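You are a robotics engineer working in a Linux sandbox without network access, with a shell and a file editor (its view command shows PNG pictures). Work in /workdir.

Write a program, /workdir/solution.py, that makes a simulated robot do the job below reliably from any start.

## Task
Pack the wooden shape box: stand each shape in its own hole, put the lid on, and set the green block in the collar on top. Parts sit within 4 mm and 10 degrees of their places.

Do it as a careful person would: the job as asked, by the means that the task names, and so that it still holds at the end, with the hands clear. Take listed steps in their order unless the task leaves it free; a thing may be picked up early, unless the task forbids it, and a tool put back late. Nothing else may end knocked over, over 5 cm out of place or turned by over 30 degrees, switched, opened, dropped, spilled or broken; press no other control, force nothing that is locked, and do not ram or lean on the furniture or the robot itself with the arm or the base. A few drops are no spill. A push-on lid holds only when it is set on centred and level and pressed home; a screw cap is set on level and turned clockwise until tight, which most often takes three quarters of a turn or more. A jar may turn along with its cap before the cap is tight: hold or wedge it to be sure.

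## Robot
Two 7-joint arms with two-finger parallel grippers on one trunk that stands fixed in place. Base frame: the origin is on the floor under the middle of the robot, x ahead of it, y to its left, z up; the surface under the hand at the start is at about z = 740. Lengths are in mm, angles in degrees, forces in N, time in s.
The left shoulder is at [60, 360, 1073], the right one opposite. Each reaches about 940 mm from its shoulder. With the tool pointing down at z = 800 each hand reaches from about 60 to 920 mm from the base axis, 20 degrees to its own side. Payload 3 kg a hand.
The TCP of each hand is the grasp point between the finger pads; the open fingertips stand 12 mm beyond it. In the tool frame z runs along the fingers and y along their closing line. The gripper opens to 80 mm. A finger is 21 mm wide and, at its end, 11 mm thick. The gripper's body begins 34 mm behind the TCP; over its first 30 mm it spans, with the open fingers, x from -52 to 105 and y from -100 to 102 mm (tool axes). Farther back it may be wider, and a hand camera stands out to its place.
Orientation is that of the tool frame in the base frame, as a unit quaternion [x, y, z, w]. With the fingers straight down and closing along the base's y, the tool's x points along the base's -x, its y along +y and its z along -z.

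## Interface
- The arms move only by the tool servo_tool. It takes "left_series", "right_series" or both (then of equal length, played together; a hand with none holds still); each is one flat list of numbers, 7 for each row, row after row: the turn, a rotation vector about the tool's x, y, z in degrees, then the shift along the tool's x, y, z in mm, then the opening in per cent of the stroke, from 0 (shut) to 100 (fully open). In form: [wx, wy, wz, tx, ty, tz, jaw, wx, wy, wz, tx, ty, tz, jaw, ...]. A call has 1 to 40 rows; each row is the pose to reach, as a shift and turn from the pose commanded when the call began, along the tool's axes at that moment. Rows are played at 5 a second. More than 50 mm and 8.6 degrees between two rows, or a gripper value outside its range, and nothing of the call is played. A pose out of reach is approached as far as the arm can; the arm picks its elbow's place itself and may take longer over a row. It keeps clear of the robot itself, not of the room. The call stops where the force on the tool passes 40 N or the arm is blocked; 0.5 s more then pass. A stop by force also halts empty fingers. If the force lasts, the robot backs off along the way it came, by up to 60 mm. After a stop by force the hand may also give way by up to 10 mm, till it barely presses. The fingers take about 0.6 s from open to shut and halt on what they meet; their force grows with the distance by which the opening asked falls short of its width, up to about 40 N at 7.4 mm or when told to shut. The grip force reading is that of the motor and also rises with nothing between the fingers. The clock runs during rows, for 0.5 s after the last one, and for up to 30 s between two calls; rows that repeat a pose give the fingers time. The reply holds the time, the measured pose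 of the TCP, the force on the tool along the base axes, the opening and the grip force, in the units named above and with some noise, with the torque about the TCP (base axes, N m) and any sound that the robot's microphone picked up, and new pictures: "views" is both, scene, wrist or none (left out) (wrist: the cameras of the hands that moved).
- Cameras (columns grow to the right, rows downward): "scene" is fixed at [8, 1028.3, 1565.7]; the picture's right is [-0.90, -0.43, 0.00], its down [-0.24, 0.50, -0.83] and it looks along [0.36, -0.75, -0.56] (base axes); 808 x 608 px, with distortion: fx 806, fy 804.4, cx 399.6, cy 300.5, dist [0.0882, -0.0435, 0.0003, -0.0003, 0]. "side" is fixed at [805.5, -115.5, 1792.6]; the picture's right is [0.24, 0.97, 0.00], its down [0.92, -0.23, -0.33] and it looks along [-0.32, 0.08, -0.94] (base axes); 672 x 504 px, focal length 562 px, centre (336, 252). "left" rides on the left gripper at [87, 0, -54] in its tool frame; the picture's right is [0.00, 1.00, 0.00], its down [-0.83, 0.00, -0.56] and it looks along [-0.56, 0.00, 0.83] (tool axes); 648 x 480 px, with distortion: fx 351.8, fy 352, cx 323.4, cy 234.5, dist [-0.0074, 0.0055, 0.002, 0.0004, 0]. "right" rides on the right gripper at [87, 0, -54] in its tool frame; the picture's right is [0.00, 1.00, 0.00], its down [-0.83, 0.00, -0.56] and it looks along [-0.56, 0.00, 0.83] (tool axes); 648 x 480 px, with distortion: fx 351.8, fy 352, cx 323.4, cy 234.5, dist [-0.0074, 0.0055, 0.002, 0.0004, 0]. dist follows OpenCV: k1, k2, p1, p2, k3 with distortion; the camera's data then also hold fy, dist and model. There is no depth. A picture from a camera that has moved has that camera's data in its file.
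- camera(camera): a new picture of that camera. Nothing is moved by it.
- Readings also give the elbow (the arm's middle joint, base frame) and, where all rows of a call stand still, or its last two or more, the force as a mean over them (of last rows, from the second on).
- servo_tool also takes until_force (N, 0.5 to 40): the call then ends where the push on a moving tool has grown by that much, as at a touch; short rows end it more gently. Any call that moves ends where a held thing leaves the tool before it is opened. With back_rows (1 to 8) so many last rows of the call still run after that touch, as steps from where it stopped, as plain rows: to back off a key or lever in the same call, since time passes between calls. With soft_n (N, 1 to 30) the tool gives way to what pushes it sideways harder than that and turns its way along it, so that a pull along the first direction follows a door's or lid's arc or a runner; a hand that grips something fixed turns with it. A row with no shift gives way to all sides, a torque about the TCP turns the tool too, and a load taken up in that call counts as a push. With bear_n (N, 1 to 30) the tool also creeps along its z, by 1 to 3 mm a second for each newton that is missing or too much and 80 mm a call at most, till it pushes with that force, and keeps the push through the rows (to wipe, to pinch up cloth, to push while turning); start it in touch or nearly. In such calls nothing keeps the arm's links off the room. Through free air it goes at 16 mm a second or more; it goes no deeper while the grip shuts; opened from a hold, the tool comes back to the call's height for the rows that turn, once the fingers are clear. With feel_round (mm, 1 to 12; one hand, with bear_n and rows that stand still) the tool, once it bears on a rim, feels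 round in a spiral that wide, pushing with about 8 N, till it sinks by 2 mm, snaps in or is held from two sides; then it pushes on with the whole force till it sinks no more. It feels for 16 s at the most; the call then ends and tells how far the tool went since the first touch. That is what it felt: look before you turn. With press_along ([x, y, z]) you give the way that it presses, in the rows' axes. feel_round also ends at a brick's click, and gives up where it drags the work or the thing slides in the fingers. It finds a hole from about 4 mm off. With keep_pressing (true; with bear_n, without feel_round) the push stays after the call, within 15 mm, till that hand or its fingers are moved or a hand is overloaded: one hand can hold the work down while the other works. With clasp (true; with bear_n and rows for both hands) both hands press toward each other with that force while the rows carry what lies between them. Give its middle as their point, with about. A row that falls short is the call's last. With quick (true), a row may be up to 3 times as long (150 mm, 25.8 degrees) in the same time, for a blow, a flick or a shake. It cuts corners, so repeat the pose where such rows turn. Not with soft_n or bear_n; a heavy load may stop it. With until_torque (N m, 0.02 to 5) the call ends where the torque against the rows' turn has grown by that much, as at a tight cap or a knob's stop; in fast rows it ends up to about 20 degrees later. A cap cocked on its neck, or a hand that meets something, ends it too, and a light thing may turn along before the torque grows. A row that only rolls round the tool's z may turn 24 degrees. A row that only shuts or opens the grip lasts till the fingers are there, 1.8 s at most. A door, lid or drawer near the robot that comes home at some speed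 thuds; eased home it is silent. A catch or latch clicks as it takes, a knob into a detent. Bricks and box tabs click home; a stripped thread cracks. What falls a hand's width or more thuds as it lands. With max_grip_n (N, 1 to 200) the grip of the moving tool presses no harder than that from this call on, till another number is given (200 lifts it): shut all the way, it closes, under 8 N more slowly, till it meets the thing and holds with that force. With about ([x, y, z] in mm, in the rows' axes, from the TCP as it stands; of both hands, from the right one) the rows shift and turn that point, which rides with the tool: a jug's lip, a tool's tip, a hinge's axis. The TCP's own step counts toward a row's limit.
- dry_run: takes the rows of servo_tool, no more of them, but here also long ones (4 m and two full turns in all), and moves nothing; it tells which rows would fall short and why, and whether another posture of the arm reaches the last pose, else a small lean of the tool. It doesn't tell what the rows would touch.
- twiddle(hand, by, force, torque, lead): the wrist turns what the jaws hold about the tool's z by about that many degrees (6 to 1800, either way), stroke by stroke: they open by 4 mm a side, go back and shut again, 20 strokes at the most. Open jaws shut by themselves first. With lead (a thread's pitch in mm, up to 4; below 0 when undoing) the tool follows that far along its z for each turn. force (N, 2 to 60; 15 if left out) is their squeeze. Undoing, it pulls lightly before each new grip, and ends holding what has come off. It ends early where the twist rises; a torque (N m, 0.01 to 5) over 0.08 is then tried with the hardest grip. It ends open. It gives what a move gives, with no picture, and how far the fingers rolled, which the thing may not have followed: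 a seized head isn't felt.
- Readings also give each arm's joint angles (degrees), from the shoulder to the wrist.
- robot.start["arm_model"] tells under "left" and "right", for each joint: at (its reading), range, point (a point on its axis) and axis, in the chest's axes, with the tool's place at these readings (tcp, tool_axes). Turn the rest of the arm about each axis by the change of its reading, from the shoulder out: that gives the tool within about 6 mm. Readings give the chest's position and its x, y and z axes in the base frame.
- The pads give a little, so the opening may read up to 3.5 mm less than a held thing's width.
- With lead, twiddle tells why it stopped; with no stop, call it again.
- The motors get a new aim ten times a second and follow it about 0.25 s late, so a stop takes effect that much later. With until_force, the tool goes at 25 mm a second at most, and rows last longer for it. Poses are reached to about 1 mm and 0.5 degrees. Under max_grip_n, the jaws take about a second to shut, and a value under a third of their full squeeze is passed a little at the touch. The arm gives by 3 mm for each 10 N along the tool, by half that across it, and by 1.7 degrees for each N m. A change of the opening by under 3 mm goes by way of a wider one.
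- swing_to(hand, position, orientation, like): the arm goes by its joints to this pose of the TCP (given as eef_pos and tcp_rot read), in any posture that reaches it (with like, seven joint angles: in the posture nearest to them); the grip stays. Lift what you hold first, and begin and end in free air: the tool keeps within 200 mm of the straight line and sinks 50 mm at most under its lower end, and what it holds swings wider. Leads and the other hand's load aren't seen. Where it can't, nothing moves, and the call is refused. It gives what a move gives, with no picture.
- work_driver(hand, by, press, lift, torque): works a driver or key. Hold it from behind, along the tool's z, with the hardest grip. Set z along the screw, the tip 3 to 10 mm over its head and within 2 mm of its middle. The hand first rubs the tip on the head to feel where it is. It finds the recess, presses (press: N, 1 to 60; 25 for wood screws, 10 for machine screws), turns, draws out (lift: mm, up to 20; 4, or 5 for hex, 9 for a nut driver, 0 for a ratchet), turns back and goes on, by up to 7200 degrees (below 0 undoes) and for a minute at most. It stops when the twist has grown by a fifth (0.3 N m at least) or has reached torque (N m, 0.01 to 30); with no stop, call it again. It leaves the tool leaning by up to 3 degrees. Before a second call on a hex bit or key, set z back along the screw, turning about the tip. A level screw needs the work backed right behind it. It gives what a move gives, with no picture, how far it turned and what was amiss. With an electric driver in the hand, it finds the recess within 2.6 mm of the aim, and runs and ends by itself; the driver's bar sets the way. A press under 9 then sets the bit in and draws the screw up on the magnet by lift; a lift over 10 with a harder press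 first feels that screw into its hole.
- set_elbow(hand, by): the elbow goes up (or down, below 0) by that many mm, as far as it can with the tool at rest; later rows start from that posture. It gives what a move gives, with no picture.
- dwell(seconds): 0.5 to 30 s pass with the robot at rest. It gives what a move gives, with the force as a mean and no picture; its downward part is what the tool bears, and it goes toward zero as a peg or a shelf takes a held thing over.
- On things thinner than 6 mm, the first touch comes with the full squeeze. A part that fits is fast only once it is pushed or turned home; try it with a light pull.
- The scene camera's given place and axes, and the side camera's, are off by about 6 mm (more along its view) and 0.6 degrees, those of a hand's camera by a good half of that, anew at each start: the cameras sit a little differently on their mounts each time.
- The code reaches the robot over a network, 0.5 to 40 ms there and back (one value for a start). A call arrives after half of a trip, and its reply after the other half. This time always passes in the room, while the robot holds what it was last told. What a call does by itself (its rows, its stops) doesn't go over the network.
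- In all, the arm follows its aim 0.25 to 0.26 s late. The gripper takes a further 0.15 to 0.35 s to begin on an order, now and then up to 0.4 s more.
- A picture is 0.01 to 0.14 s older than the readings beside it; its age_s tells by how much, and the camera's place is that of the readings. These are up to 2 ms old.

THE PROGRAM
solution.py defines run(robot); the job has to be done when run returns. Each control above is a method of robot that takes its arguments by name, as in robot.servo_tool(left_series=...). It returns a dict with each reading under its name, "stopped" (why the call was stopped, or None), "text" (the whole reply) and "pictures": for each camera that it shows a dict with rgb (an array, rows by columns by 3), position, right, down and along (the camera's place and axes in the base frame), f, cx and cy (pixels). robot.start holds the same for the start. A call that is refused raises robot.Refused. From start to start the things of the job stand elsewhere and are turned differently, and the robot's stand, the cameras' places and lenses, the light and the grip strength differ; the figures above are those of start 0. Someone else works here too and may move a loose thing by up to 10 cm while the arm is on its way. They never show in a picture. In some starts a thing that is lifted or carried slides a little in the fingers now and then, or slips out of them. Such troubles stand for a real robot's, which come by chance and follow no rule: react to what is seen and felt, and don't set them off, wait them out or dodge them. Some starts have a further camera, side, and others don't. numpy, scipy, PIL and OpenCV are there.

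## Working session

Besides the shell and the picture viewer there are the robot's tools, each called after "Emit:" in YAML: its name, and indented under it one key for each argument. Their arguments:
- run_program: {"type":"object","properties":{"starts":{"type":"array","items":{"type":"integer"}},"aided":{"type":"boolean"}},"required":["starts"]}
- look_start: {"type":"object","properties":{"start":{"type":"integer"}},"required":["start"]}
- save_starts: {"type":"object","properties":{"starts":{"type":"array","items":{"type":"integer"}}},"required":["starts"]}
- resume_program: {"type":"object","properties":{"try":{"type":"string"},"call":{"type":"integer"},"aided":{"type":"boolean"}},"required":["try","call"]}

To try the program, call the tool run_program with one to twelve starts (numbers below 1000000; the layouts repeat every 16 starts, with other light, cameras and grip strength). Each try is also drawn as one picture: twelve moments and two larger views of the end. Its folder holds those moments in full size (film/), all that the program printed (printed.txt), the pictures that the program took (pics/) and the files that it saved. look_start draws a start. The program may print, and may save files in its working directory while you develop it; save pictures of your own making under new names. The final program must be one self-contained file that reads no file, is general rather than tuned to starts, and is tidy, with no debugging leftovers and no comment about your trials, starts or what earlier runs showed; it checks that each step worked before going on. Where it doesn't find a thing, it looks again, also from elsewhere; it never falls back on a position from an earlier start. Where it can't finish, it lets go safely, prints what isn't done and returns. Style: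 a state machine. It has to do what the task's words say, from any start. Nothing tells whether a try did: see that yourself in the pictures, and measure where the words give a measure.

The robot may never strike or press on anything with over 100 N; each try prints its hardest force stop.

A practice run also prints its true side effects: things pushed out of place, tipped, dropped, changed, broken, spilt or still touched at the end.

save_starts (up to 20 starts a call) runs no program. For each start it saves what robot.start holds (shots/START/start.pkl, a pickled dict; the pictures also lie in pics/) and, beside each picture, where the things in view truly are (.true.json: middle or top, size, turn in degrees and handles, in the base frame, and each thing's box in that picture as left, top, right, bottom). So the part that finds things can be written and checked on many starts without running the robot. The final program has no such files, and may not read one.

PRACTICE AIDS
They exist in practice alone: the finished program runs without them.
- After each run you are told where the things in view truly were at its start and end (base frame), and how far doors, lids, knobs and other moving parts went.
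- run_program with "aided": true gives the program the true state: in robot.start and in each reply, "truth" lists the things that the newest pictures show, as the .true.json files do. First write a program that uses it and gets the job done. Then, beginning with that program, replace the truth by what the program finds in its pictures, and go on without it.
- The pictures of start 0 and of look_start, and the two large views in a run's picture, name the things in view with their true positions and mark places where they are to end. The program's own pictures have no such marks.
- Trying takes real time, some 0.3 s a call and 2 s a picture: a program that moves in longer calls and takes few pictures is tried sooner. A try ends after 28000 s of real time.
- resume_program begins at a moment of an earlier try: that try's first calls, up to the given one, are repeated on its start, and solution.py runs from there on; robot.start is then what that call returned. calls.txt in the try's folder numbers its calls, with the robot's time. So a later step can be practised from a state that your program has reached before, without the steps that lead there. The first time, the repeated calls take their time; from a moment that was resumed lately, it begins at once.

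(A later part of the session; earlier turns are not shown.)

```bash
cd /workdir; python3 -c "
import json,glob,pickle
for s in range(16):
    T={}
    for f in glob.glob(f'shots/{s}/pics/*.true.json'):
        for t in json.load(open(f))['things']: T[t['name']]=t
    d=pickle.load(open(f'shots/{s}/start.pkl','rb'))
    print('==',s,list(d['pictures']),d['left_eef_pos'],d['right_eef_pos'],d['chest position'],d['pictures']['scene']['position'],d['pictures']['left']['f'],d['pictures']['left']['rgb'].shape)
    for n,t in sorted(T.items()): print('   ',n,t['centre'],t['size'],t['yaw'],t['tilt'],t['foot_top_z'], {k:v for k,v in t.items() if k not in ('name','centre','size','yaw','tilt','foot_top_z','box')} or '')
"; python3 -c "
import cv2,scipy,numpy;print(cv2.__version__,scipy.__version__,numpy.__version__)
import matplotlib"
```

```text
== 0 ['scene', 'right', 'left', 'side'] [526.7, 136.9, 1026.7] [477.3, -321.4, 994.9] [-0.0, 0.0, 1073.0] [   8.  1028.3 1565.7] 351.8 (480, 648, 3)
    battery pack [710.0, -480.0, 749.0] [50.0, 32.0, 19.0] -84.0 0 [740.0, 759.0] 
    clover shape [414.0, 21.0, 760.0] [36.0, 36.0, 40.0] -5.0 0 [740.0, 780.0] 
    diamond shape [452.0, -127.0, 760.0] [49.0, 40.0, 40.0] 143.0 0 [740.0, 780.0] 
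    face plate [565.0, -565.0, 748.0] [260.0, 160.0, 17.0] -89.0 0 [740.0, 757.0] 
    hexagon shape [357.0, -227.0, 760.0] [38.0, 33.0, 40.0] -118.0 0 [740.0, 780.0] 
    odds dish [798.0, -440.0, 753.0] [90.0, 88.0, 27.0] 78.0 0 [740.0, 767.0] 
    oval shape [557.0, -177.0, 760.0] [31.0, 45.0, 40.0] 165.0 0 [740.0, 780.0] 
    parallelogram shape [747.0, -131.0, 760.0] [42.0, 23.0, 40.0] -62.0 0 [740.0, 780.0] 
    rectangle shape [619.0, -369.0, 760.0] [24.0, 38.0, 40.0] 118.0 0 [740.0, 780.0] 
    rumble motor [695.0, -555.0, 751.0] [20.0, 20.0, 22.0] -90.0 0 [740.0, 761.0] 
    shape box [595.0, 25.0, 764.0] [206.0, 206.0, 48.0] -90.0 0 [740.0, 788.0] 
    shape box lid [552.0, 275.0, 772.0] [206.0, 206.0, 65.0] -106.0 0 [740.0, 805.0] 
    square shape [697.0, -255.0, 760.0] [28.0, 28.0, 40.0] -159.0 0 [740.0, 780.0] 
    star shape [720.0, -335.0, 760.0] [41.0, 39.0, 40.0] 172.0 0 [740.0, 780.0] 
    tennis ball [798.0, -440.0, 777.0] [66.0, 66.0, 66.0] 78.0 0 [744.0, 810.0] 
    top block [497.0, -248.0, 760.0] [33.0, 33.0, 40.0] -58.0 0 [740.0, 780.0] 
== 1 ['scene', 'right', 'left', 'side'] [634.1, 197.5, 1008.6] [511.0, -193.6, 1050.3] [-0.0, -0.0, 1073.1] [  -7.7  840.6 1539.7] 351.8 (480, 648, 3)
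    battery pack [710.0, -330.0, 749.0] [50.0, 32.0, 19.0] -84.0 0 [740.0, 759.0] 
    brass thumb nut [750.0, -405.0, 748.0] [26.0, 26.0, 16.0] -90.0 0 [740.0, 756.0] 
    clover shape [775.0, -250.0, 760.0] [36.0, 36.0, 40.0] -62.0 0 [740.0, 780.0] 
    diamond shape [542.0, -179.0, 760.0] [49.0, 40.0, 40.0] 6.0 0 [740.0, 780.0] 
    face plate [565.0, -415.0, 748.0] [260.0, 160.0, 17.0] -89.0 0 [740.0, 757.0] 
    hexagon shape [624.0, -192.0, 760.0] [38.0, 33.0, 40.0] -46.0 0 [740.0, 780.0] 
    oval shape [622.0, 25.0, 760.0] [31.0, 45.0, 40.0] -177.0 0 [740.0, 780.0] 
    parallelogram shape [721.0, -92.0, 760.0] [42.0, 23.0, 40.0] 157.0 0 [740.0, 780.0] 
    rectangle shape [673.0, -7.0, 760.0] [24.0, 38.0, 40.0] 178.0 0 [740.0, 780.0] 
    rumble motor [695.0, -405.0, 751.0] [20.0, 20.0, 22.0] -90.0 0 [740.0, 761.0] 
    shape box [595.0, 175.0, 764.0] [206.0, 206.0, 48.0] -90.0 0 [740.0, 788.0] 
    shape box lid [506.0, 476.0, 772.0] [206.0, 206.0, 65.0] 133.0 0 [740.0, 805.0] 
    shape set leaflet [879.0, 238.0, 873.0] [420.0, 193.0, 265.0] -95.0 0 [740.0, 1005.0] 
    square shape [369.0, -191.0, 760.0] [28.0, 28.0, 40.0] 112.0 0 [740.0, 780.0] 
    star shape [799.0, -65.0, 760.0] [41.0, 39.0, 40.0] 127.0 0 [740.0, 780.0] 
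    top block [564.0, -8.0, 760.0] [33.0, 33.0, 40.0] -20.0 0 [740.0, 780.0] 
== 2 ['scene', 'right', 'left', 'side'] [609.9, 271.9, 1028.6] [525.4, -185.0, 1036.5] [-0.1, 0.2, 1073.1] [ 244.2  780.9 1583.2] 351.8 (480, 648, 3)
    battery pack [710.0, -330.0, 749.0] [50.0, 32.0, 19.0] -84.0 0 [740.0, 759.0] 
    clover shape [331.0, -148.0, 760.0] [36.0, 36.0, 40.0] -75.0 0 [740.0, 780.0] 
    diamond shape [653.0, -78.0, 760.0] [49.0, 40.0, 40.0] -41.0 0 [740.0, 780.0] 
    face plate [565.0, -415.0, 748.0] [260.0, 160.0, 17.0] -89.0 0 [740.0, 757.0] 
    hexagon shape [730.0, -139.0, 760.0] [38.0, 33.0, 40.0] 6.0 0 [740.0, 780.0] 
    oval shape [397.0, 170.0, 760.0] [31.0, 45.0, 40.0] 146.0 0 [740.0, 780.0] 
    parallelogram shape [540.0, -64.0, 760.0] [42.0, 23.0, 40.0] -151.0 0 [740.0, 780.0] 
    rectangle shape [753.0, 115.0, 760.0] [24.0, 38.0, 40.0] -112.0 0 [740.0, 780.0] 
    rumble motor [695.0, -405.0, 751.0] [20.0, 20.0, 22.0] -90.0 0 [740.0, 761.0] 
    shape box [595.0, 175.0, 764.0] [206.0, 206.0, 48.0] -90.0 0 [740.0, 788.0] 
    shape box lid [589.0, 473.0, 772.0] [206.0, 206.0, 65.0] 61.0 0 [740.0, 805.0] 
    shape set leaflet [900.0, 99.0, 873.0] [420.0, 193.0, 265.0] -89.0 0 [740.0, 1005.0] 
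    square shape [508.0, -149.0, 760.0] [28.0, 28.0, 40.0] 94.0 0 [740.0, 780.0] 
    star shape [436.0, 4.0, 760.0] [41.0, 39.0, 40.0] -99.0 0 [740.0, 780.0] 
    tennis ball [830.0, -305.0, 777.0] [66.0, 66.0, 66.0] 81.0 0 [744.0, 810.0] 
    top block [674.0, 8.0, 760.0] [33.0, 33.0, 40.0] -74.0 0 [740.0, 780.0] 
== 3 ['scene', 'right', 'left', 'side'] [478.3, 319.2, 1047.5] [560.6, -95.8, 1008.2] [0.0, -0.0, 1073.1] [ 919.5 1367.9 2002.9] 351.8 (480, 648, 3)
    battery pack [710.0, -330.0, 749.0] [50.0, 32.0, 19.0] -84.0 0 [740.0, 759.0] 
    clover shape [420.0, -204.0, 760.0] [36.0, 36.0, 40.0] -71.0 0 [740.0, 780.0] 
    diamond shape [645.0, -3.0, 760.0] [49.0, 40.0, 40.0] 126.0 0 [740.0, 780.0] 
    face plate [565.0, -415.0, 748.0] [260.0, 160.0, 17.0] -89.0 0 [740.0, 757.0] 
    hexagon shape [740.0, -28.0, 760.0] [38.0, 33.0, 40.0] 85.0 0 [740.0, 780.0] 
    odds dish [812.0, -288.0, 753.0] [90.0, 88.0, 27.0] 98.0 0 [740.0, 767.0] 
    oval shape [563.0, 23.0, 760.0] [31.0, 45.0, 40.0] -155.0 0 [740.0, 780.0] 
    parallelogram shape [430.0, -141.0, 760.0] [42.0, 23.0, 40.0] 7.0 0 [740.0, 780.0] 
    rectangle shape [751.0, 127.0, 760.0] [24.0, 38.0, 40.0] 31.0 0 [740.0, 780.0] 
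    rumble motor [695.0, -405.0, 751.0] [20.0, 20.0, 22.0] -90.0 0 [740.0, 761.0] 
    shape box [595.0, 175.0, 764.0] [206.0, 206.0, 48.0] -90.0 0 [740.0, 788.0] 
    shape box lid [582.0, 442.0, 772.0] [206.0, 206.0, 65.0] -170.0 0 [740.0, 805.0] 
    square shape [450.0, 108.0, 760.0] [28.0, 28.0, 40.0] -146.0 0 [740.0, 780.0] 
    star shape [479.0, -63.0, 760.0] [41.0, 39.0, 40.0] -118.0 0 [740.0, 780.0] 
    tennis ball [812.0, -288.0, 777.0] [66.0, 66.0, 66.0] 98.0 0 [744.0, 810.0] 
    top block [671.0, -211.0, 760.0] [33.0, 33.0, 40.0] 69.0 0 [740.0, 780.0] 
== 4 ['scene', 'right', 'left', 'side'] [476.2, 261.0, 1049.0] [493.8, -196.2, 1003.1] [0.0, -0.1, 1073.2] [ -16.1 1128.8 1637.2] 351.8 (480, 648, 3)
    battery pack [710.0, -330.0, 749.0] [50.0, 32.0, 19.0] -84.0 0 [740.0, 759.0] 
    brass thumb nut [750.0, -405.0, 748.0] [26.0, 26.0, 16.0] -90.0 0 [740.0, 756.0] 
    clover shape [500.0, -11.0, 760.0] [36.0, 36.0, 40.0] -124.0 0 [740.0, 780.0] 
    diamond shape [401.0, -240.0, 760.0] [49.0, 40.0, 40.0] 102.0 0 [740.0, 780.0] 
    face plate [565.0, -415.0, 748.0] [260.0, 160.0, 17.0] -89.0 0 [740.0, 757.0] 
    hexagon shape [392.0, -37.0, 760.0] [38.0, 33.0, 40.0] -53.0 0 [740.0, 780.0] 
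    oval shape [578.0, -47.0, 760.0] [31.0, 45.0, 40.0] 36.0 0 [740.0, 780.0] 
    parallelogram shape [655.0, -117.0, 760.0] [42.0, 23.0, 40.0] -170.0 0 [740.0, 780.0] 
    rectangle shape [678.0, 15.0, 760.0] [24.0, 38.0, 40.0] -161.0 0 [740.0, 780.0] 
    rumble motor [695.0, -460.0, 751.0] [20.0, 20.0, 22.0] -90.0 0 [740.0, 761.0] 
    shape box [595.0, 175.0, 764.0] [206.0, 206.0, 48.0] -90.0 0 [740.0, 788.0] 
    shape box lid [452.0, 459.0, 772.0] [206.0, 206.0, 65.0] 167.0 0 [740.0, 805.0] 
    square shape [494.0, -125.0, 760.0] [28.0, 28.0, 40.0] -104.0 0 [740.0, 780.0] 
    star shape [772.0, -99.0, 760.0] [41.0, 39.0, 40.0] -44.0 0 [740.0, 780.0] 
    top block [687.0, -233.0, 760.0] [33.0, 33.0, 40.0] 66.0 0 [740.0, 780.0] 
== 5 ['scene', 'right', 'left', 'side'] [568.1, 230.9, 1019.4] [524.0, -232.7, 1092.0] [-0.1, 0.1, 1072.9] [    9.3 -1186.3  1869.4] 351.8 (480, 648, 3)
    clover shape [574.0, -190.0, 760.0] [36.0, 36.0, 40.0] -159.0 0 [740.0, 780.0] 
    diamond shape [533.0, -94.0, 760.0] [49.0, 40.0, 40.0] -19.0 0 [740.0, 780.0] 
    hexagon shape [663.0, -241.0, 760.0] [38.0, 33.0, 40.0] -37.0 0 [740.0, 780.0] 
    oval shape [694.0, -318.0, 760.0] [31.0, 45.0, 40.0] -45.0 0 [740.0, 780.0] 
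    parallelogram shape [805.0, 35.0, 760.0] [42.0, 23.0, 40.0] 27.0 0 [740.0, 780.0] 
    rectangle shape [704.0, -130.0, 760.0] [24.0, 38.0, 40.0] -28.0 0 [740.0, 780.0] 
    shape box [645.0, 75.0, 764.0] [206.0, 206.0, 48.0] -90.0 0 [740.0, 788.0] 
    shape box lid [608.0, 393.0, 772.0] [206.0, 206.0, 65.0] 31.0 0 [740.0, 805.0] 
    square shape [763.0, -146.0, 760.0] [28.0, 28.0, 40.0] 136.0 0 [740.0, 780.0] 
    star shape [770.0, -243.0, 760.0] [41.0, 39.0, 40.0] 126.0 0 [740.0, 780.0] 
    top block [529.0, -300.0, 760.0] [33.0, 33.0, 40.0] -23.0 0 [740.0, 780.0] 
== 6 ['scene', 'right', 'left', 'side'] [607.2, 189.2, 1087.8] [501.8, -343.2, 1067.8] [-0.2, 0.1, 1072.9] [ 902.5 -552.2 1618.7] 351.8 (480, 648, 3)
    battery pack [710.0, -480.0, 749.0] [50.0, 32.0, 19.0] -84.0 0 [740.0, 759.0] 
    clover shape [404.0, 45.0, 760.0] [36.0, 36.0, 40.0] -117.0 0 [740.0, 780.0] 
    diamond shape [691.0, -149.0, 760.0] [49.0, 40.0, 40.0] 69.0 0 [740.0, 780.0] 
    face plate [565.0, -565.0, 748.0] [260.0, 160.0, 17.0] -89.0 0 [740.0, 757.0] 
    hexagon shape [485.0, -225.0, 760.0] [38.0, 33.0, 40.0] -169.0 0 [740.0, 780.0] 
    oval shape [592.0, -203.0, 760.0] [31.0, 45.0, 40.0] 63.0 0 [740.0, 780.0] 
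    parallelogram shape [777.0, -369.0, 760.0] [42.0, 23.0, 40.0] -136.0 0 [740.0, 780.0] 
    rectangle shape [606.0, -315.0, 760.0] [24.0, 38.0, 40.0] -38.0 0 [740.0, 780.0] 
    rumble motor [695.0, -555.0, 751.0] [20.0, 20.0, 22.0] -90.0 0 [740.0, 761.0] 
    shape box [595.0, 25.0, 764.0] [206.0, 206.0, 48.0] -90.0 0 [740.0, 788.0] 
    shape box lid [574.0, 331.0, 772.0] [206.0, 206.0, 65.0] 137.0 0 [740.0, 805.0] 
    shape set leaflet [841.0, 84.0, 873.0] [420.0, 193.0, 265.0] -92.0 0 [740.0, 1005.0] 
    square shape [700.0, -279.0, 760.0] [28.0, 28.0, 40.0] -146.0 0 [740.0, 780.0] 
    star shape [464.0, -386.0, 760.0] [41.0, 39.0, 40.0] -107.0 0 [740.0, 780.0] 
    top block [347.0, -164.0, 760.0] [33.0, 33.0, 40.0] 18.0 0 [740.0, 780.0] 
== 7 ['scene', 'right', 'left', 'side'] [544.2, 285.1, 1025.3] [550.1, -236.6, 1071.7] [-0.0, -0.0, 1072.9] [ 916.1 -259.6 1657.4] 351.8 (480, 648, 3)
    battery pack [710.0, -380.0, 749.0] [50.0, 32.0, 19.0] -84.0 0 [740.0, 759.0] 
    clover shape [635.0, -61.0, 760.0] [36.0, 36.0, 40.0] 61.0 0 [740.0, 780.0] 
    diamond shape [408.0, 49.0, 760.0] [49.0, 40.0, 40.0] 55.0 0 [740.0, 780.0] 
    face plate [565.0, -465.0, 748.0] [260.0, 160.0, 17.0] -89.0 0 [740.0, 757.0] 
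    hexagon shape [427.0, -118.0, 760.0] [38.0, 33.0, 40.0] -144.0 0 [740.0, 780.0] 
    oval shape [529.0, -71.0, 760.0] [31.0, 45.0, 40.0] -77.0 0 [740.0, 780.0] 
    parallelogram shape [620.0, -140.0, 760.0] [42.0, 23.0, 40.0] -62.0 0 [740.0, 780.0] 
    rectangle shape [779.0, -127.0, 760.0] [24.0, 38.0, 40.0] -147.0 0 [740.0, 780.0] 
    rumble motor [695.0, -455.0, 751.0] [20.0, 20.0, 22.0] -90.0 0 [740.0, 761.0] 
    shape box [595.0, 125.0, 764.0] [206.0, 206.0, 48.0] -90.0 0 [740.0, 788.0] 
    shape box lid [556.0, 389.0, 772.0] [206.0, 206.0, 65.0] 70.0 0 [740.0, 805.0] 
    shape set leaflet [885.0, 212.0, 873.0] [420.0, 193.0, 265.0] -94.0 0 [740.0, 1005.0] 
    square shape [658.0, -276.0, 760.0] [28.0, 28.0, 40.0] -101.0 0 [740.0, 780.0] 
    star shape [702.0, -191.0, 760.0] [41.0, 39.0, 40.0] 69.0 0 [740.0, 780.0] 
    tennis ball [804.0, -298.0, 777.0] [66.0, 66.0, 66.0] 83.0 0 [744.0, 810.0] 
    top block [493.0, -265.0, 760.0] [33.0, 33.0, 40.0] 122.0 0 [740.0, 780.0] 
== 8 ['scene', 'right', 'left', 'side'] [614.8, 135.6, 1084.9] [563.9, -380.3, 1033.4] [-0.1, 0.0, 1073.1] [ 205.6  912.5 1859.6] 351.8 (480, 648, 3)
    battery pack [710.0, -430.0, 749.0] [50.0, 32.0, 19.0] -84.0 0 [740.0, 759.0] 
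    brass thumb nut [750.0, -505.0, 748.0] [26.0, 26.0, 16.0] -90.0 0 [740.0, 756.0] 
    clover shape [540.0, -94.0, 760.0] [36.0, 36.0, 40.0] -34.0 0 [740.0, 780.0] 
    diamond shape [616.0, -282.0, 760.0] [49.0, 40.0, 40.0] 94.0 0 [740.0, 780.0] 
    face plate [565.0, -515.0, 748.0] [260.0, 160.0, 17.0] -89.0 0 [740.0, 757.0] 
    hexagon shape [653.0, -120.0, 760.0] [38.0, 33.0, 40.0] 120.0 0 [740.0, 780.0] 
    oval shape [398.0, 108.0, 760.0] [31.0, 45.0, 40.0] 70.0 0 [740.0, 780.0] 
    parallelogram shape [500.0, -265.0, 760.0] [42.0, 23.0, 40.0] 91.0 0 [740.0, 780.0] 
    rectangle shape [669.0, -269.0, 760.0] [24.0, 38.0, 40.0] -176.0 0 [740.0, 780.0] 
    rumble motor [695.0, -560.0, 751.0] [20.0, 20.0, 22.0] -90.0 0 [740.0, 761.0] 
    shape box [595.0, 75.0, 764.0] [206.0, 206.0, 48.0] -90.0 0 [740.0, 788.0] 
    shape box lid [464.0, 361.0, 772.0] [206.0, 206.0, 65.0] -146.0 0 [740.0, 805.0] 
    square shape [451.0, -259.0, 760.0] [28.0, 28.0, 40.0] -101.0 0 [740.0, 780.0] 
    star shape [736.0, -230.0, 760.0] [41.0, 39.0, 40.0] 148.0 0 [740.0, 780.0] 
    top block [623.0, -194.0, 760.0] [33.0, 33.0, 40.0] -129.0 0 [740.0, 780.0] 
== 9 ['scene', 'right', 'left', 'side'] [563.7, 198.4, 1024.7] [508.7, -226.2, 1067.0] [0.0, 0.0, 1073.0] [ 224.3  742.8 1596.9] 351.8 (480, 648, 3)
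    battery pack [710.0, -380.0, 749.0] [50.0, 32.0, 19.0] -84.0 0 [740.0, 759.0] 
    clover shape [599.0, -71.0, 760.0] [36.0, 36.0, 40.0] 133.0 0 [740.0, 780.0] 
    diamond shape [610.0, -173.0, 760.0] [49.0, 40.0, 40.0] 102.0 0 [740.0, 780.0] 
    face plate [565.0, -465.0, 748.0] [260.0, 160.0, 17.0] -89.0 0 [740.0, 757.0] 
    hexagon shape [631.0, -246.0, 760.0] [38.0, 33.0, 40.0] -148.0 0 [740.0, 780.0] 
    oval shape [449.0, -35.0, 760.0] [31.0, 45.0, 40.0] -83.0 0 [740.0, 780.0] 
    parallelogram shape [409.0, -102.0, 760.0] [42.0, 23.0, 40.0] 150.0 0 [740.0, 780.0] 
    rectangle shape [695.0, -36.0, 760.0] [24.0, 38.0, 40.0] -130.0 0 [740.0, 780.0] 
    rumble motor [695.0, -455.0, 751.0] [20.0, 20.0, 22.0] -90.0 0 [740.0, 761.0] 
    shape box [595.0, 125.0, 764.0] [206.0, 206.0, 48.0] -90.0 0 [740.0, 788.0] 
    shape box lid [468.0, 401.0, 772.0] [206.0, 206.0, 65.0] -118.0 0 [740.0, 805.0] 
    shape set leaflet [913.0, 184.0, 873.0] [420.0, 193.0, 265.0] -91.0 0 [740.0, 1005.0] 
    square shape [486.0, -222.0, 760.0] [28.0, 28.0, 40.0] -174.0 0 [740.0, 780.0] 
    star shape [769.0, -195.0, 760.0] [41.0, 39.0, 40.0] 82.0 0 [740.0, 780.0] 
    tennis ball [826.0, -345.0, 777.0] [66.0, 66.0, 66.0] 52.0 0 [744.0, 810.0] 
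    top block [305.0, -21.0, 760.0] [33.0, 33.0, 40.0] -159.0 0 [740.0, 780.0] 
== 10 ['scene', 'right', 'left', 'side'] [470.1, 291.8, 1046.4] [520.6, -133.2, 1053.5] [-0.0, -0.1, 1073.2] [-208.7 1454.9 1792.8] 351.8 (480, 648, 3)
    battery pack [710.0, -330.0, 749.0] [50.0, 32.0, 19.0] -84.0 0 [740.0, 759.0] 
    clover shape [723.0, -256.0, 760.0] [36.0, 36.0, 40.0] 130.0 0 [740.0, 780.0] 
    diamond shape [873.0, -17.0, 760.0] [49.0, 40.0, 40.0] 37.0 0 [740.0, 780.0] 
    face plate [565.0, -415.0, 748.0] [260.0, 160.0, 17.0] -89.0 0 [740.0, 757.0] 
    hexagon shape [618.0, -162.0, 760.0] [38.0, 33.0, 40.0] -38.0 0 [740.0, 780.0] 
    oval shape [520.0, 4.0, 760.0] [31.0, 45.0, 40.0] 43.0 0 [740.0, 780.0] 
    parallelogram shape [634.0, -39.0, 760.0] [42.0, 23.0, 40.0] 179.0 0 [740.0, 780.0] 
    rectangle shape [403.0, 10.0, 760.0] [24.0, 38.0, 40.0] -124.0 0 [740.0, 780.0] 
    rumble motor [695.0, -405.0, 751.0] [20.0, 20.0, 22.0] -90.0 0 [740.0, 761.0] 
    shape box [595.0, 175.0, 764.0] [206.0, 206.0, 48.0] -90.0 0 [740.0, 788.0] 
    shape box lid [459.0, 491.0, 772.0] [206.0, 206.0, 65.0] -113.0 0 [740.0, 805.0] 
    square shape [736.0, 39.0, 760.0] [28.0, 28.0, 40.0] -116.0 0 [740.0, 780.0] 
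    star shape [311.0, -57.0, 760.0] [41.0, 39.0, 40.0] -120.0 0 [740.0, 780.0] 
    tennis ball [837.0, -278.0, 777.0] [66.0, 66.0, 66.0] 86.0 0 [744.0, 810.0] 
    top block [805.0, -96.0, 760.0] [33.0, 33.0, 40.0] -63.0 0 [740.0, 780.0] 
== 11 ['scene', 'right', 'left', 'side'] [514.5, 170.6, 1084.8] [582.9, -380.6, 1043.5] [-0.3, 0.1, 1073.0] [ -10.5  981.1 1683. ] 351.8 (480, 648, 3)
    battery pack [710.0, -480.0, 749.0] [50.0, 32.0, 19.0] -84.0 0 [740.0, 759.0] 
    clover shape [550.0, -338.0, 760.0] [36.0, 36.0, 40.0] 100.0 0 [740.0, 780.0] 
    diamond shape [657.0, -141.0, 760.0] [49.0, 40.0, 40.0] -8.0 0 [740.0, 780.0] 
    face plate [565.0, -565.0, 748.0] [260.0, 160.0, 17.0] -89.0 0 [740.0, 757.0] 
    hexagon shape [532.0, -174.0, 760.0] [38.0, 33.0, 40.0] 72.0 0 [740.0, 780.0] 
    odds dish [804.0, -440.0, 753.0] [90.0, 88.0, 27.0] 71.0 0 [740.0, 767.0] 
    oval shape [752.0, -103.0, 760.0] [31.0, 45.0, 40.0] 163.0 0 [740.0, 780.0] 
    parallelogram shape [489.0, -372.0, 760.0] [42.0, 23.0, 40.0] 79.0 0 [740.0, 780.0] 
    rectangle shape [349.0, -112.0, 760.0] [24.0, 38.0, 40.0] 14.0 0 [740.0, 780.0] 
    rumble motor [695.0, -555.0, 751.0] [20.0, 20.0, 22.0] -90.0 0 [740.0, 761.0] 
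    shape box [595.0, 25.0, 764.0] [206.0, 206.0, 48.0] -90.0 0 [740.0, 788.0] 
    shape box lid [576.0, 327.0, 772.0] [206.0, 206.0, 65.0] 135.0 0 [740.0, 805.0] 
    square shape [756.0, -5.0, 760.0] [28.0, 28.0, 40.0] 11.0 0 [740.0, 780.0] 
    star shape [472.0, -247.0, 760.0] [41.0, 39.0, 40.0] -31.0 0 [740.0, 780.0] 
    tennis ball [804.0, -440.0, 777.0] [66.0, 66.0, 66.0] 71.0 0 [744.0, 810.0] 
    top block [611.0, -225.0, 760.0] [33.0, 33.0, 40.0] -27.0 0 [740.0, 780.0] 
== 12 ['scene', 'right', 'left', 'side'] [608.2, 229.3, 1049.9] [492.2, -263.0, 993.3] [0.0, 0.1, 1072.9] [  40.8  656.5 1376.5] 351.8 (480, 648, 3)
    battery pack [710.0, -480.0, 749.0] [50.0, 32.0, 19.0] -84.0 0 [740.0, 759.0] 
    clover shape [566.0, -127.0, 760.0] [36.0, 36.0, 40.0] -5.0 0 [740.0, 780.0] 
    diamond shape [614.0, -202.0, 760.0] [49.0, 40.0, 40.0] 71.0 0 [740.0, 780.0] 
    face plate [565.0, -565.0, 748.0] [260.0, 160.0, 17.0] -89.0 0 [740.0, 757.0] 
    hexagon shape [685.0, -392.0, 760.0] [38.0, 33.0, 40.0] 116.0 0 [740.0, 780.0] 
    oval shape [388.0, -273.0, 760.0] [31.0, 45.0, 40.0] 33.0 0 [740.0, 780.0] 
    parallelogram shape [735.0, -143.0, 760.0] [42.0, 23.0, 40.0] -70.0 0 [740.0, 780.0] 
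    rectangle shape [534.0, -216.0, 760.0] [24.0, 38.0, 40.0] -96.0 0 [740.0, 780.0] 
    rumble motor [695.0, -555.0, 751.0] [20.0, 20.0, 22.0] -90.0 0 [740.0, 761.0] 
    shape box [595.0, 25.0, 764.0] [206.0, 206.0, 48.0] -90.0 0 [740.0, 788.0] 
    shape box lid [577.0, 341.0, 772.0] [206.0, 206.0, 65.0] 70.0 0 [740.0, 805.0] 
    shape set leaflet [902.0, 156.0, 873.0] [420.0, 193.0, 265.0] -90.0 0 [740.0, 1005.0] 
    square shape [622.0, -131.0, 760.0] [28.0, 28.0, 40.0] 148.0 0 [740.0, 780.0] 
    star shape [617.0, -274.0, 760.0] [41.0, 39.0, 40.0] -27.0 0 [740.0, 780.0] 
    tennis ball [865.0, -279.0, 777.0] [66.0, 66.0, 66.0] 50.0 0 [744.0, 810.0] 
    top block [693.0, -293.0, 760.0] [33.0, 33.0, 40.0] -147.0 0 [740.0, 780.0] 
== 13 ['scene', 'right', 'left', 'side'] [415.2, 334.5, 1060.4] [585.4, -172.2, 1054.5] [-0.1, -0.1, 1073.0] [ 835.   909.6 1500.7] 351.8 (480, 648, 3)
    battery pack [760.0, -280.0, 749.0] [50.0, 32.0, 19.0] -84.0 0 [740.0, 759.0] 
    brass thumb nut [800.0, -355.0, 748.0] [26.0, 26.0, 16.0] -90.0 0 [740.0, 756.0] 
    clover shape [668.0, 25.0, 760.0] [36.0, 36.0, 40.0] -141.0 0 [740.0, 780.0] 
    diamond shape [428.0, 36.0, 760.0] [49.0, 40.0, 40.0] -76.0 0 [740.0, 780.0] 
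    face plate [615.0, -365.0, 748.0] [260.0, 160.0, 17.0] -89.0 0 [740.0, 757.0] 
    hexagon shape [709.0, -191.0, 760.0] [38.0, 33.0, 40.0] -100.0 0 [740.0, 780.0] 
    oval shape [795.0, 184.0, 760.0] [31.0, 45.0, 40.0] 126.0 0 [740.0, 780.0] 
    parallelogram shape [473.0, -103.0, 760.0] [42.0, 23.0, 40.0] -36.0 0 [740.0, 780.0] 
    rectangle shape [593.0, 71.0, 760.0] [24.0, 38.0, 40.0] 155.0 0 [740.0, 780.0] 
    rumble motor [745.0, -410.0, 751.0] [20.0, 20.0, 22.0] -90.0 0 [740.0, 761.0] 
    shape box [645.0, 225.0, 764.0] [206.0, 206.0, 48.0] -90.0 0 [740.0, 788.0] 
    shape box lid [673.0, 542.0, 772.0] [206.0, 206.0, 65.0] 90.0 0 [740.0, 805.0] 
    square shape [802.0, 258.0, 760.0] [28.0, 28.0, 40.0] -68.0 0 [740.0, 780.0] 
    star shape [540.0, -48.0, 760.0] [41.0, 39.0, 40.0] -157.0 0 [740.0, 780.0] 
    top block [579.0, -136.0, 760.0] [33.0, 33.0, 40.0] 58.0 0 [740.0, 780.0] 
== 14 ['scene', 'right', 'left', 'side'] [428.8, 351.0, 1065.0] [572.0, -120.7, 1028.1] [0.1, -0.1, 1072.9] [  12.2  859.6 1390.6] 351.8 (480, 648, 3)
    battery pack [710.0, -330.0, 749.0] [50.0, 32.0, 19.0] -84.0 0 [740.0, 759.0] 
    clover shape [659.0, -86.0, 760.0] [36.0, 36.0, 40.0] -115.0 0 [740.0, 780.0] 
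    diamond shape [420.0, 51.0, 760.0] [49.0, 40.0, 40.0] 69.0 0 [740.0, 780.0] 
    face plate [565.0, -415.0, 748.0] [260.0, 160.0, 17.0] -89.0 0 [740.0, 757.0] 
    hexagon shape [446.0, -58.0, 760.0] [38.0, 33.0, 40.0] -112.0 0 [740.0, 780.0] 
    odds dish [863.0, -187.0, 753.0] [90.0, 88.0, 27.0] 85.0 0 [740.0, 767.0] 
    oval shape [531.0, -90.0, 760.0] [31.0, 45.0, 40.0] 77.0 0 [740.0, 780.0] 
    parallelogram shape [751.0, -14.0, 760.0] [42.0, 23.0, 40.0] 62.0 0 [740.0, 780.0] 
    rectangle shape [664.0, -228.0, 760.0] [24.0, 38.0, 40.0] -109.0 0 [740.0, 780.0] 
    rumble motor [695.0, -405.0, 751.0] [20.0, 20.0, 22.0] -90.0 0 [740.0, 761.0] 
    shape box [595.0, 175.0, 764.0] [206.0, 206.0, 48.0] -90.0 0 [740.0, 788.0] 
    shape box lid [407.0, 467.0, 772.0] [206.0, 206.0, 65.0] 124.0 0 [740.0, 805.0] 
    square shape [688.0, 25.0, 760.0] [28.0, 28.0, 40.0] -142.0 0 [740.0, 780.0] 
    star shape [484.0, 28.0, 760.0] [41.0, 39.0, 40.0] -92.0 0 [740.0, 780.0] 
    tennis ball [863.0, -187.0, 777.0] [66.0, 66.0, 66.0] 85.0 0 [744.0, 810.0] 
    top block [755.0, -122.0, 760.0] [33.0, 33.0, 40.0] -23.0 0 [740.0, 780.0] 
== 15 ['scene', 'right', 'left', 'side'] [580.5, 283.0, 1069.0] [524.1, -233.9, 1087.8] [-0.1, -0.2, 1073.0] [  24.9  623.3 1405.7] 351.8 (480, 648, 3)
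    battery pack [760.0, -380.0, 749.0] [50.0, 32.0, 19.0] -84.0 0 [740.0, 759.0] 
    clover shape [647.0, -103.0, 760.0] [36.0, 36.0, 40.0] 17.0 0 [740.0, 780.0] 
    diamond shape [730.0, -25.0, 760.0] [49.0, 40.0, 40.0] -39.0 0 [740.0, 780.0] 
    face plate [615.0, -465.0, 748.0] [260.0, 160.0, 17.0] -89.0 0 [740.0, 757.0] 
    hexagon shape [487.0, 37.0, 760.0] [38.0, 33.0, 40.0] 108.0 0 [740.0, 780.0] 
    oval shape [563.0, -29.0, 760.0] [31.0, 45.0, 40.0] 129.0 0 [740.0, 780.0] 
    parallelogram shape [557.0, -138.0, 760.0] [42.0, 23.0, 40.0] 42.0 0 [740.0, 780.0] 
    rectangle shape [460.0, 171.0, 760.0] [24.0, 38.0, 40.0] -110.0 0 [740.0, 780.0] 
    shape box [645.0, 125.0, 764.0] [206.0, 206.0, 48.0] -90.0 0 [740.0, 788.0] 
    shape box lid [698.0, 400.0, 772.0] [206.0, 206.0, 65.0] 89.0 0 [740.0, 805.0] 
    square shape [759.0, -158.0, 760.0] [28.0, 28.0, 40.0] 27.0 0 [740.0, 780.0] 
    star shape [519.0, -281.0, 760.0] [41.0, 39.0, 40.0] -126.0 0 [740.0, 780.0] 
    top block [851.0, -84.0, 760.0] [33.0, 33.0, 40.0] -89.0 0 [740.0, 780.0] 
4.12.0 1.16.1 2.3.5Traceback (most recent call last):
  File "<string>", line 3, in <module>
    import matplotlib
ModuleNotFoundError: No module named 'matplotlib'
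```

```bash
cd /workdir; mkdir -p v; python3 -c "
from PIL import Image
for cam in ['scene','side','left','right']:
  for k in range(2):
    W=Image.new('RGB',(4*500,2*376))
    for i in range(8):
        try: im=Image.open(f'shots/{k*8+i}/pics/000_{cam}.png').convert('RGB').resize((500,376),Image.LANCZOS)
        except: continue
        W.paste(im,((i%4)*500,(i//4)*376))
    W.save(f'v/m_{cam}{k}.png')
"
```

```text
(no output)
```

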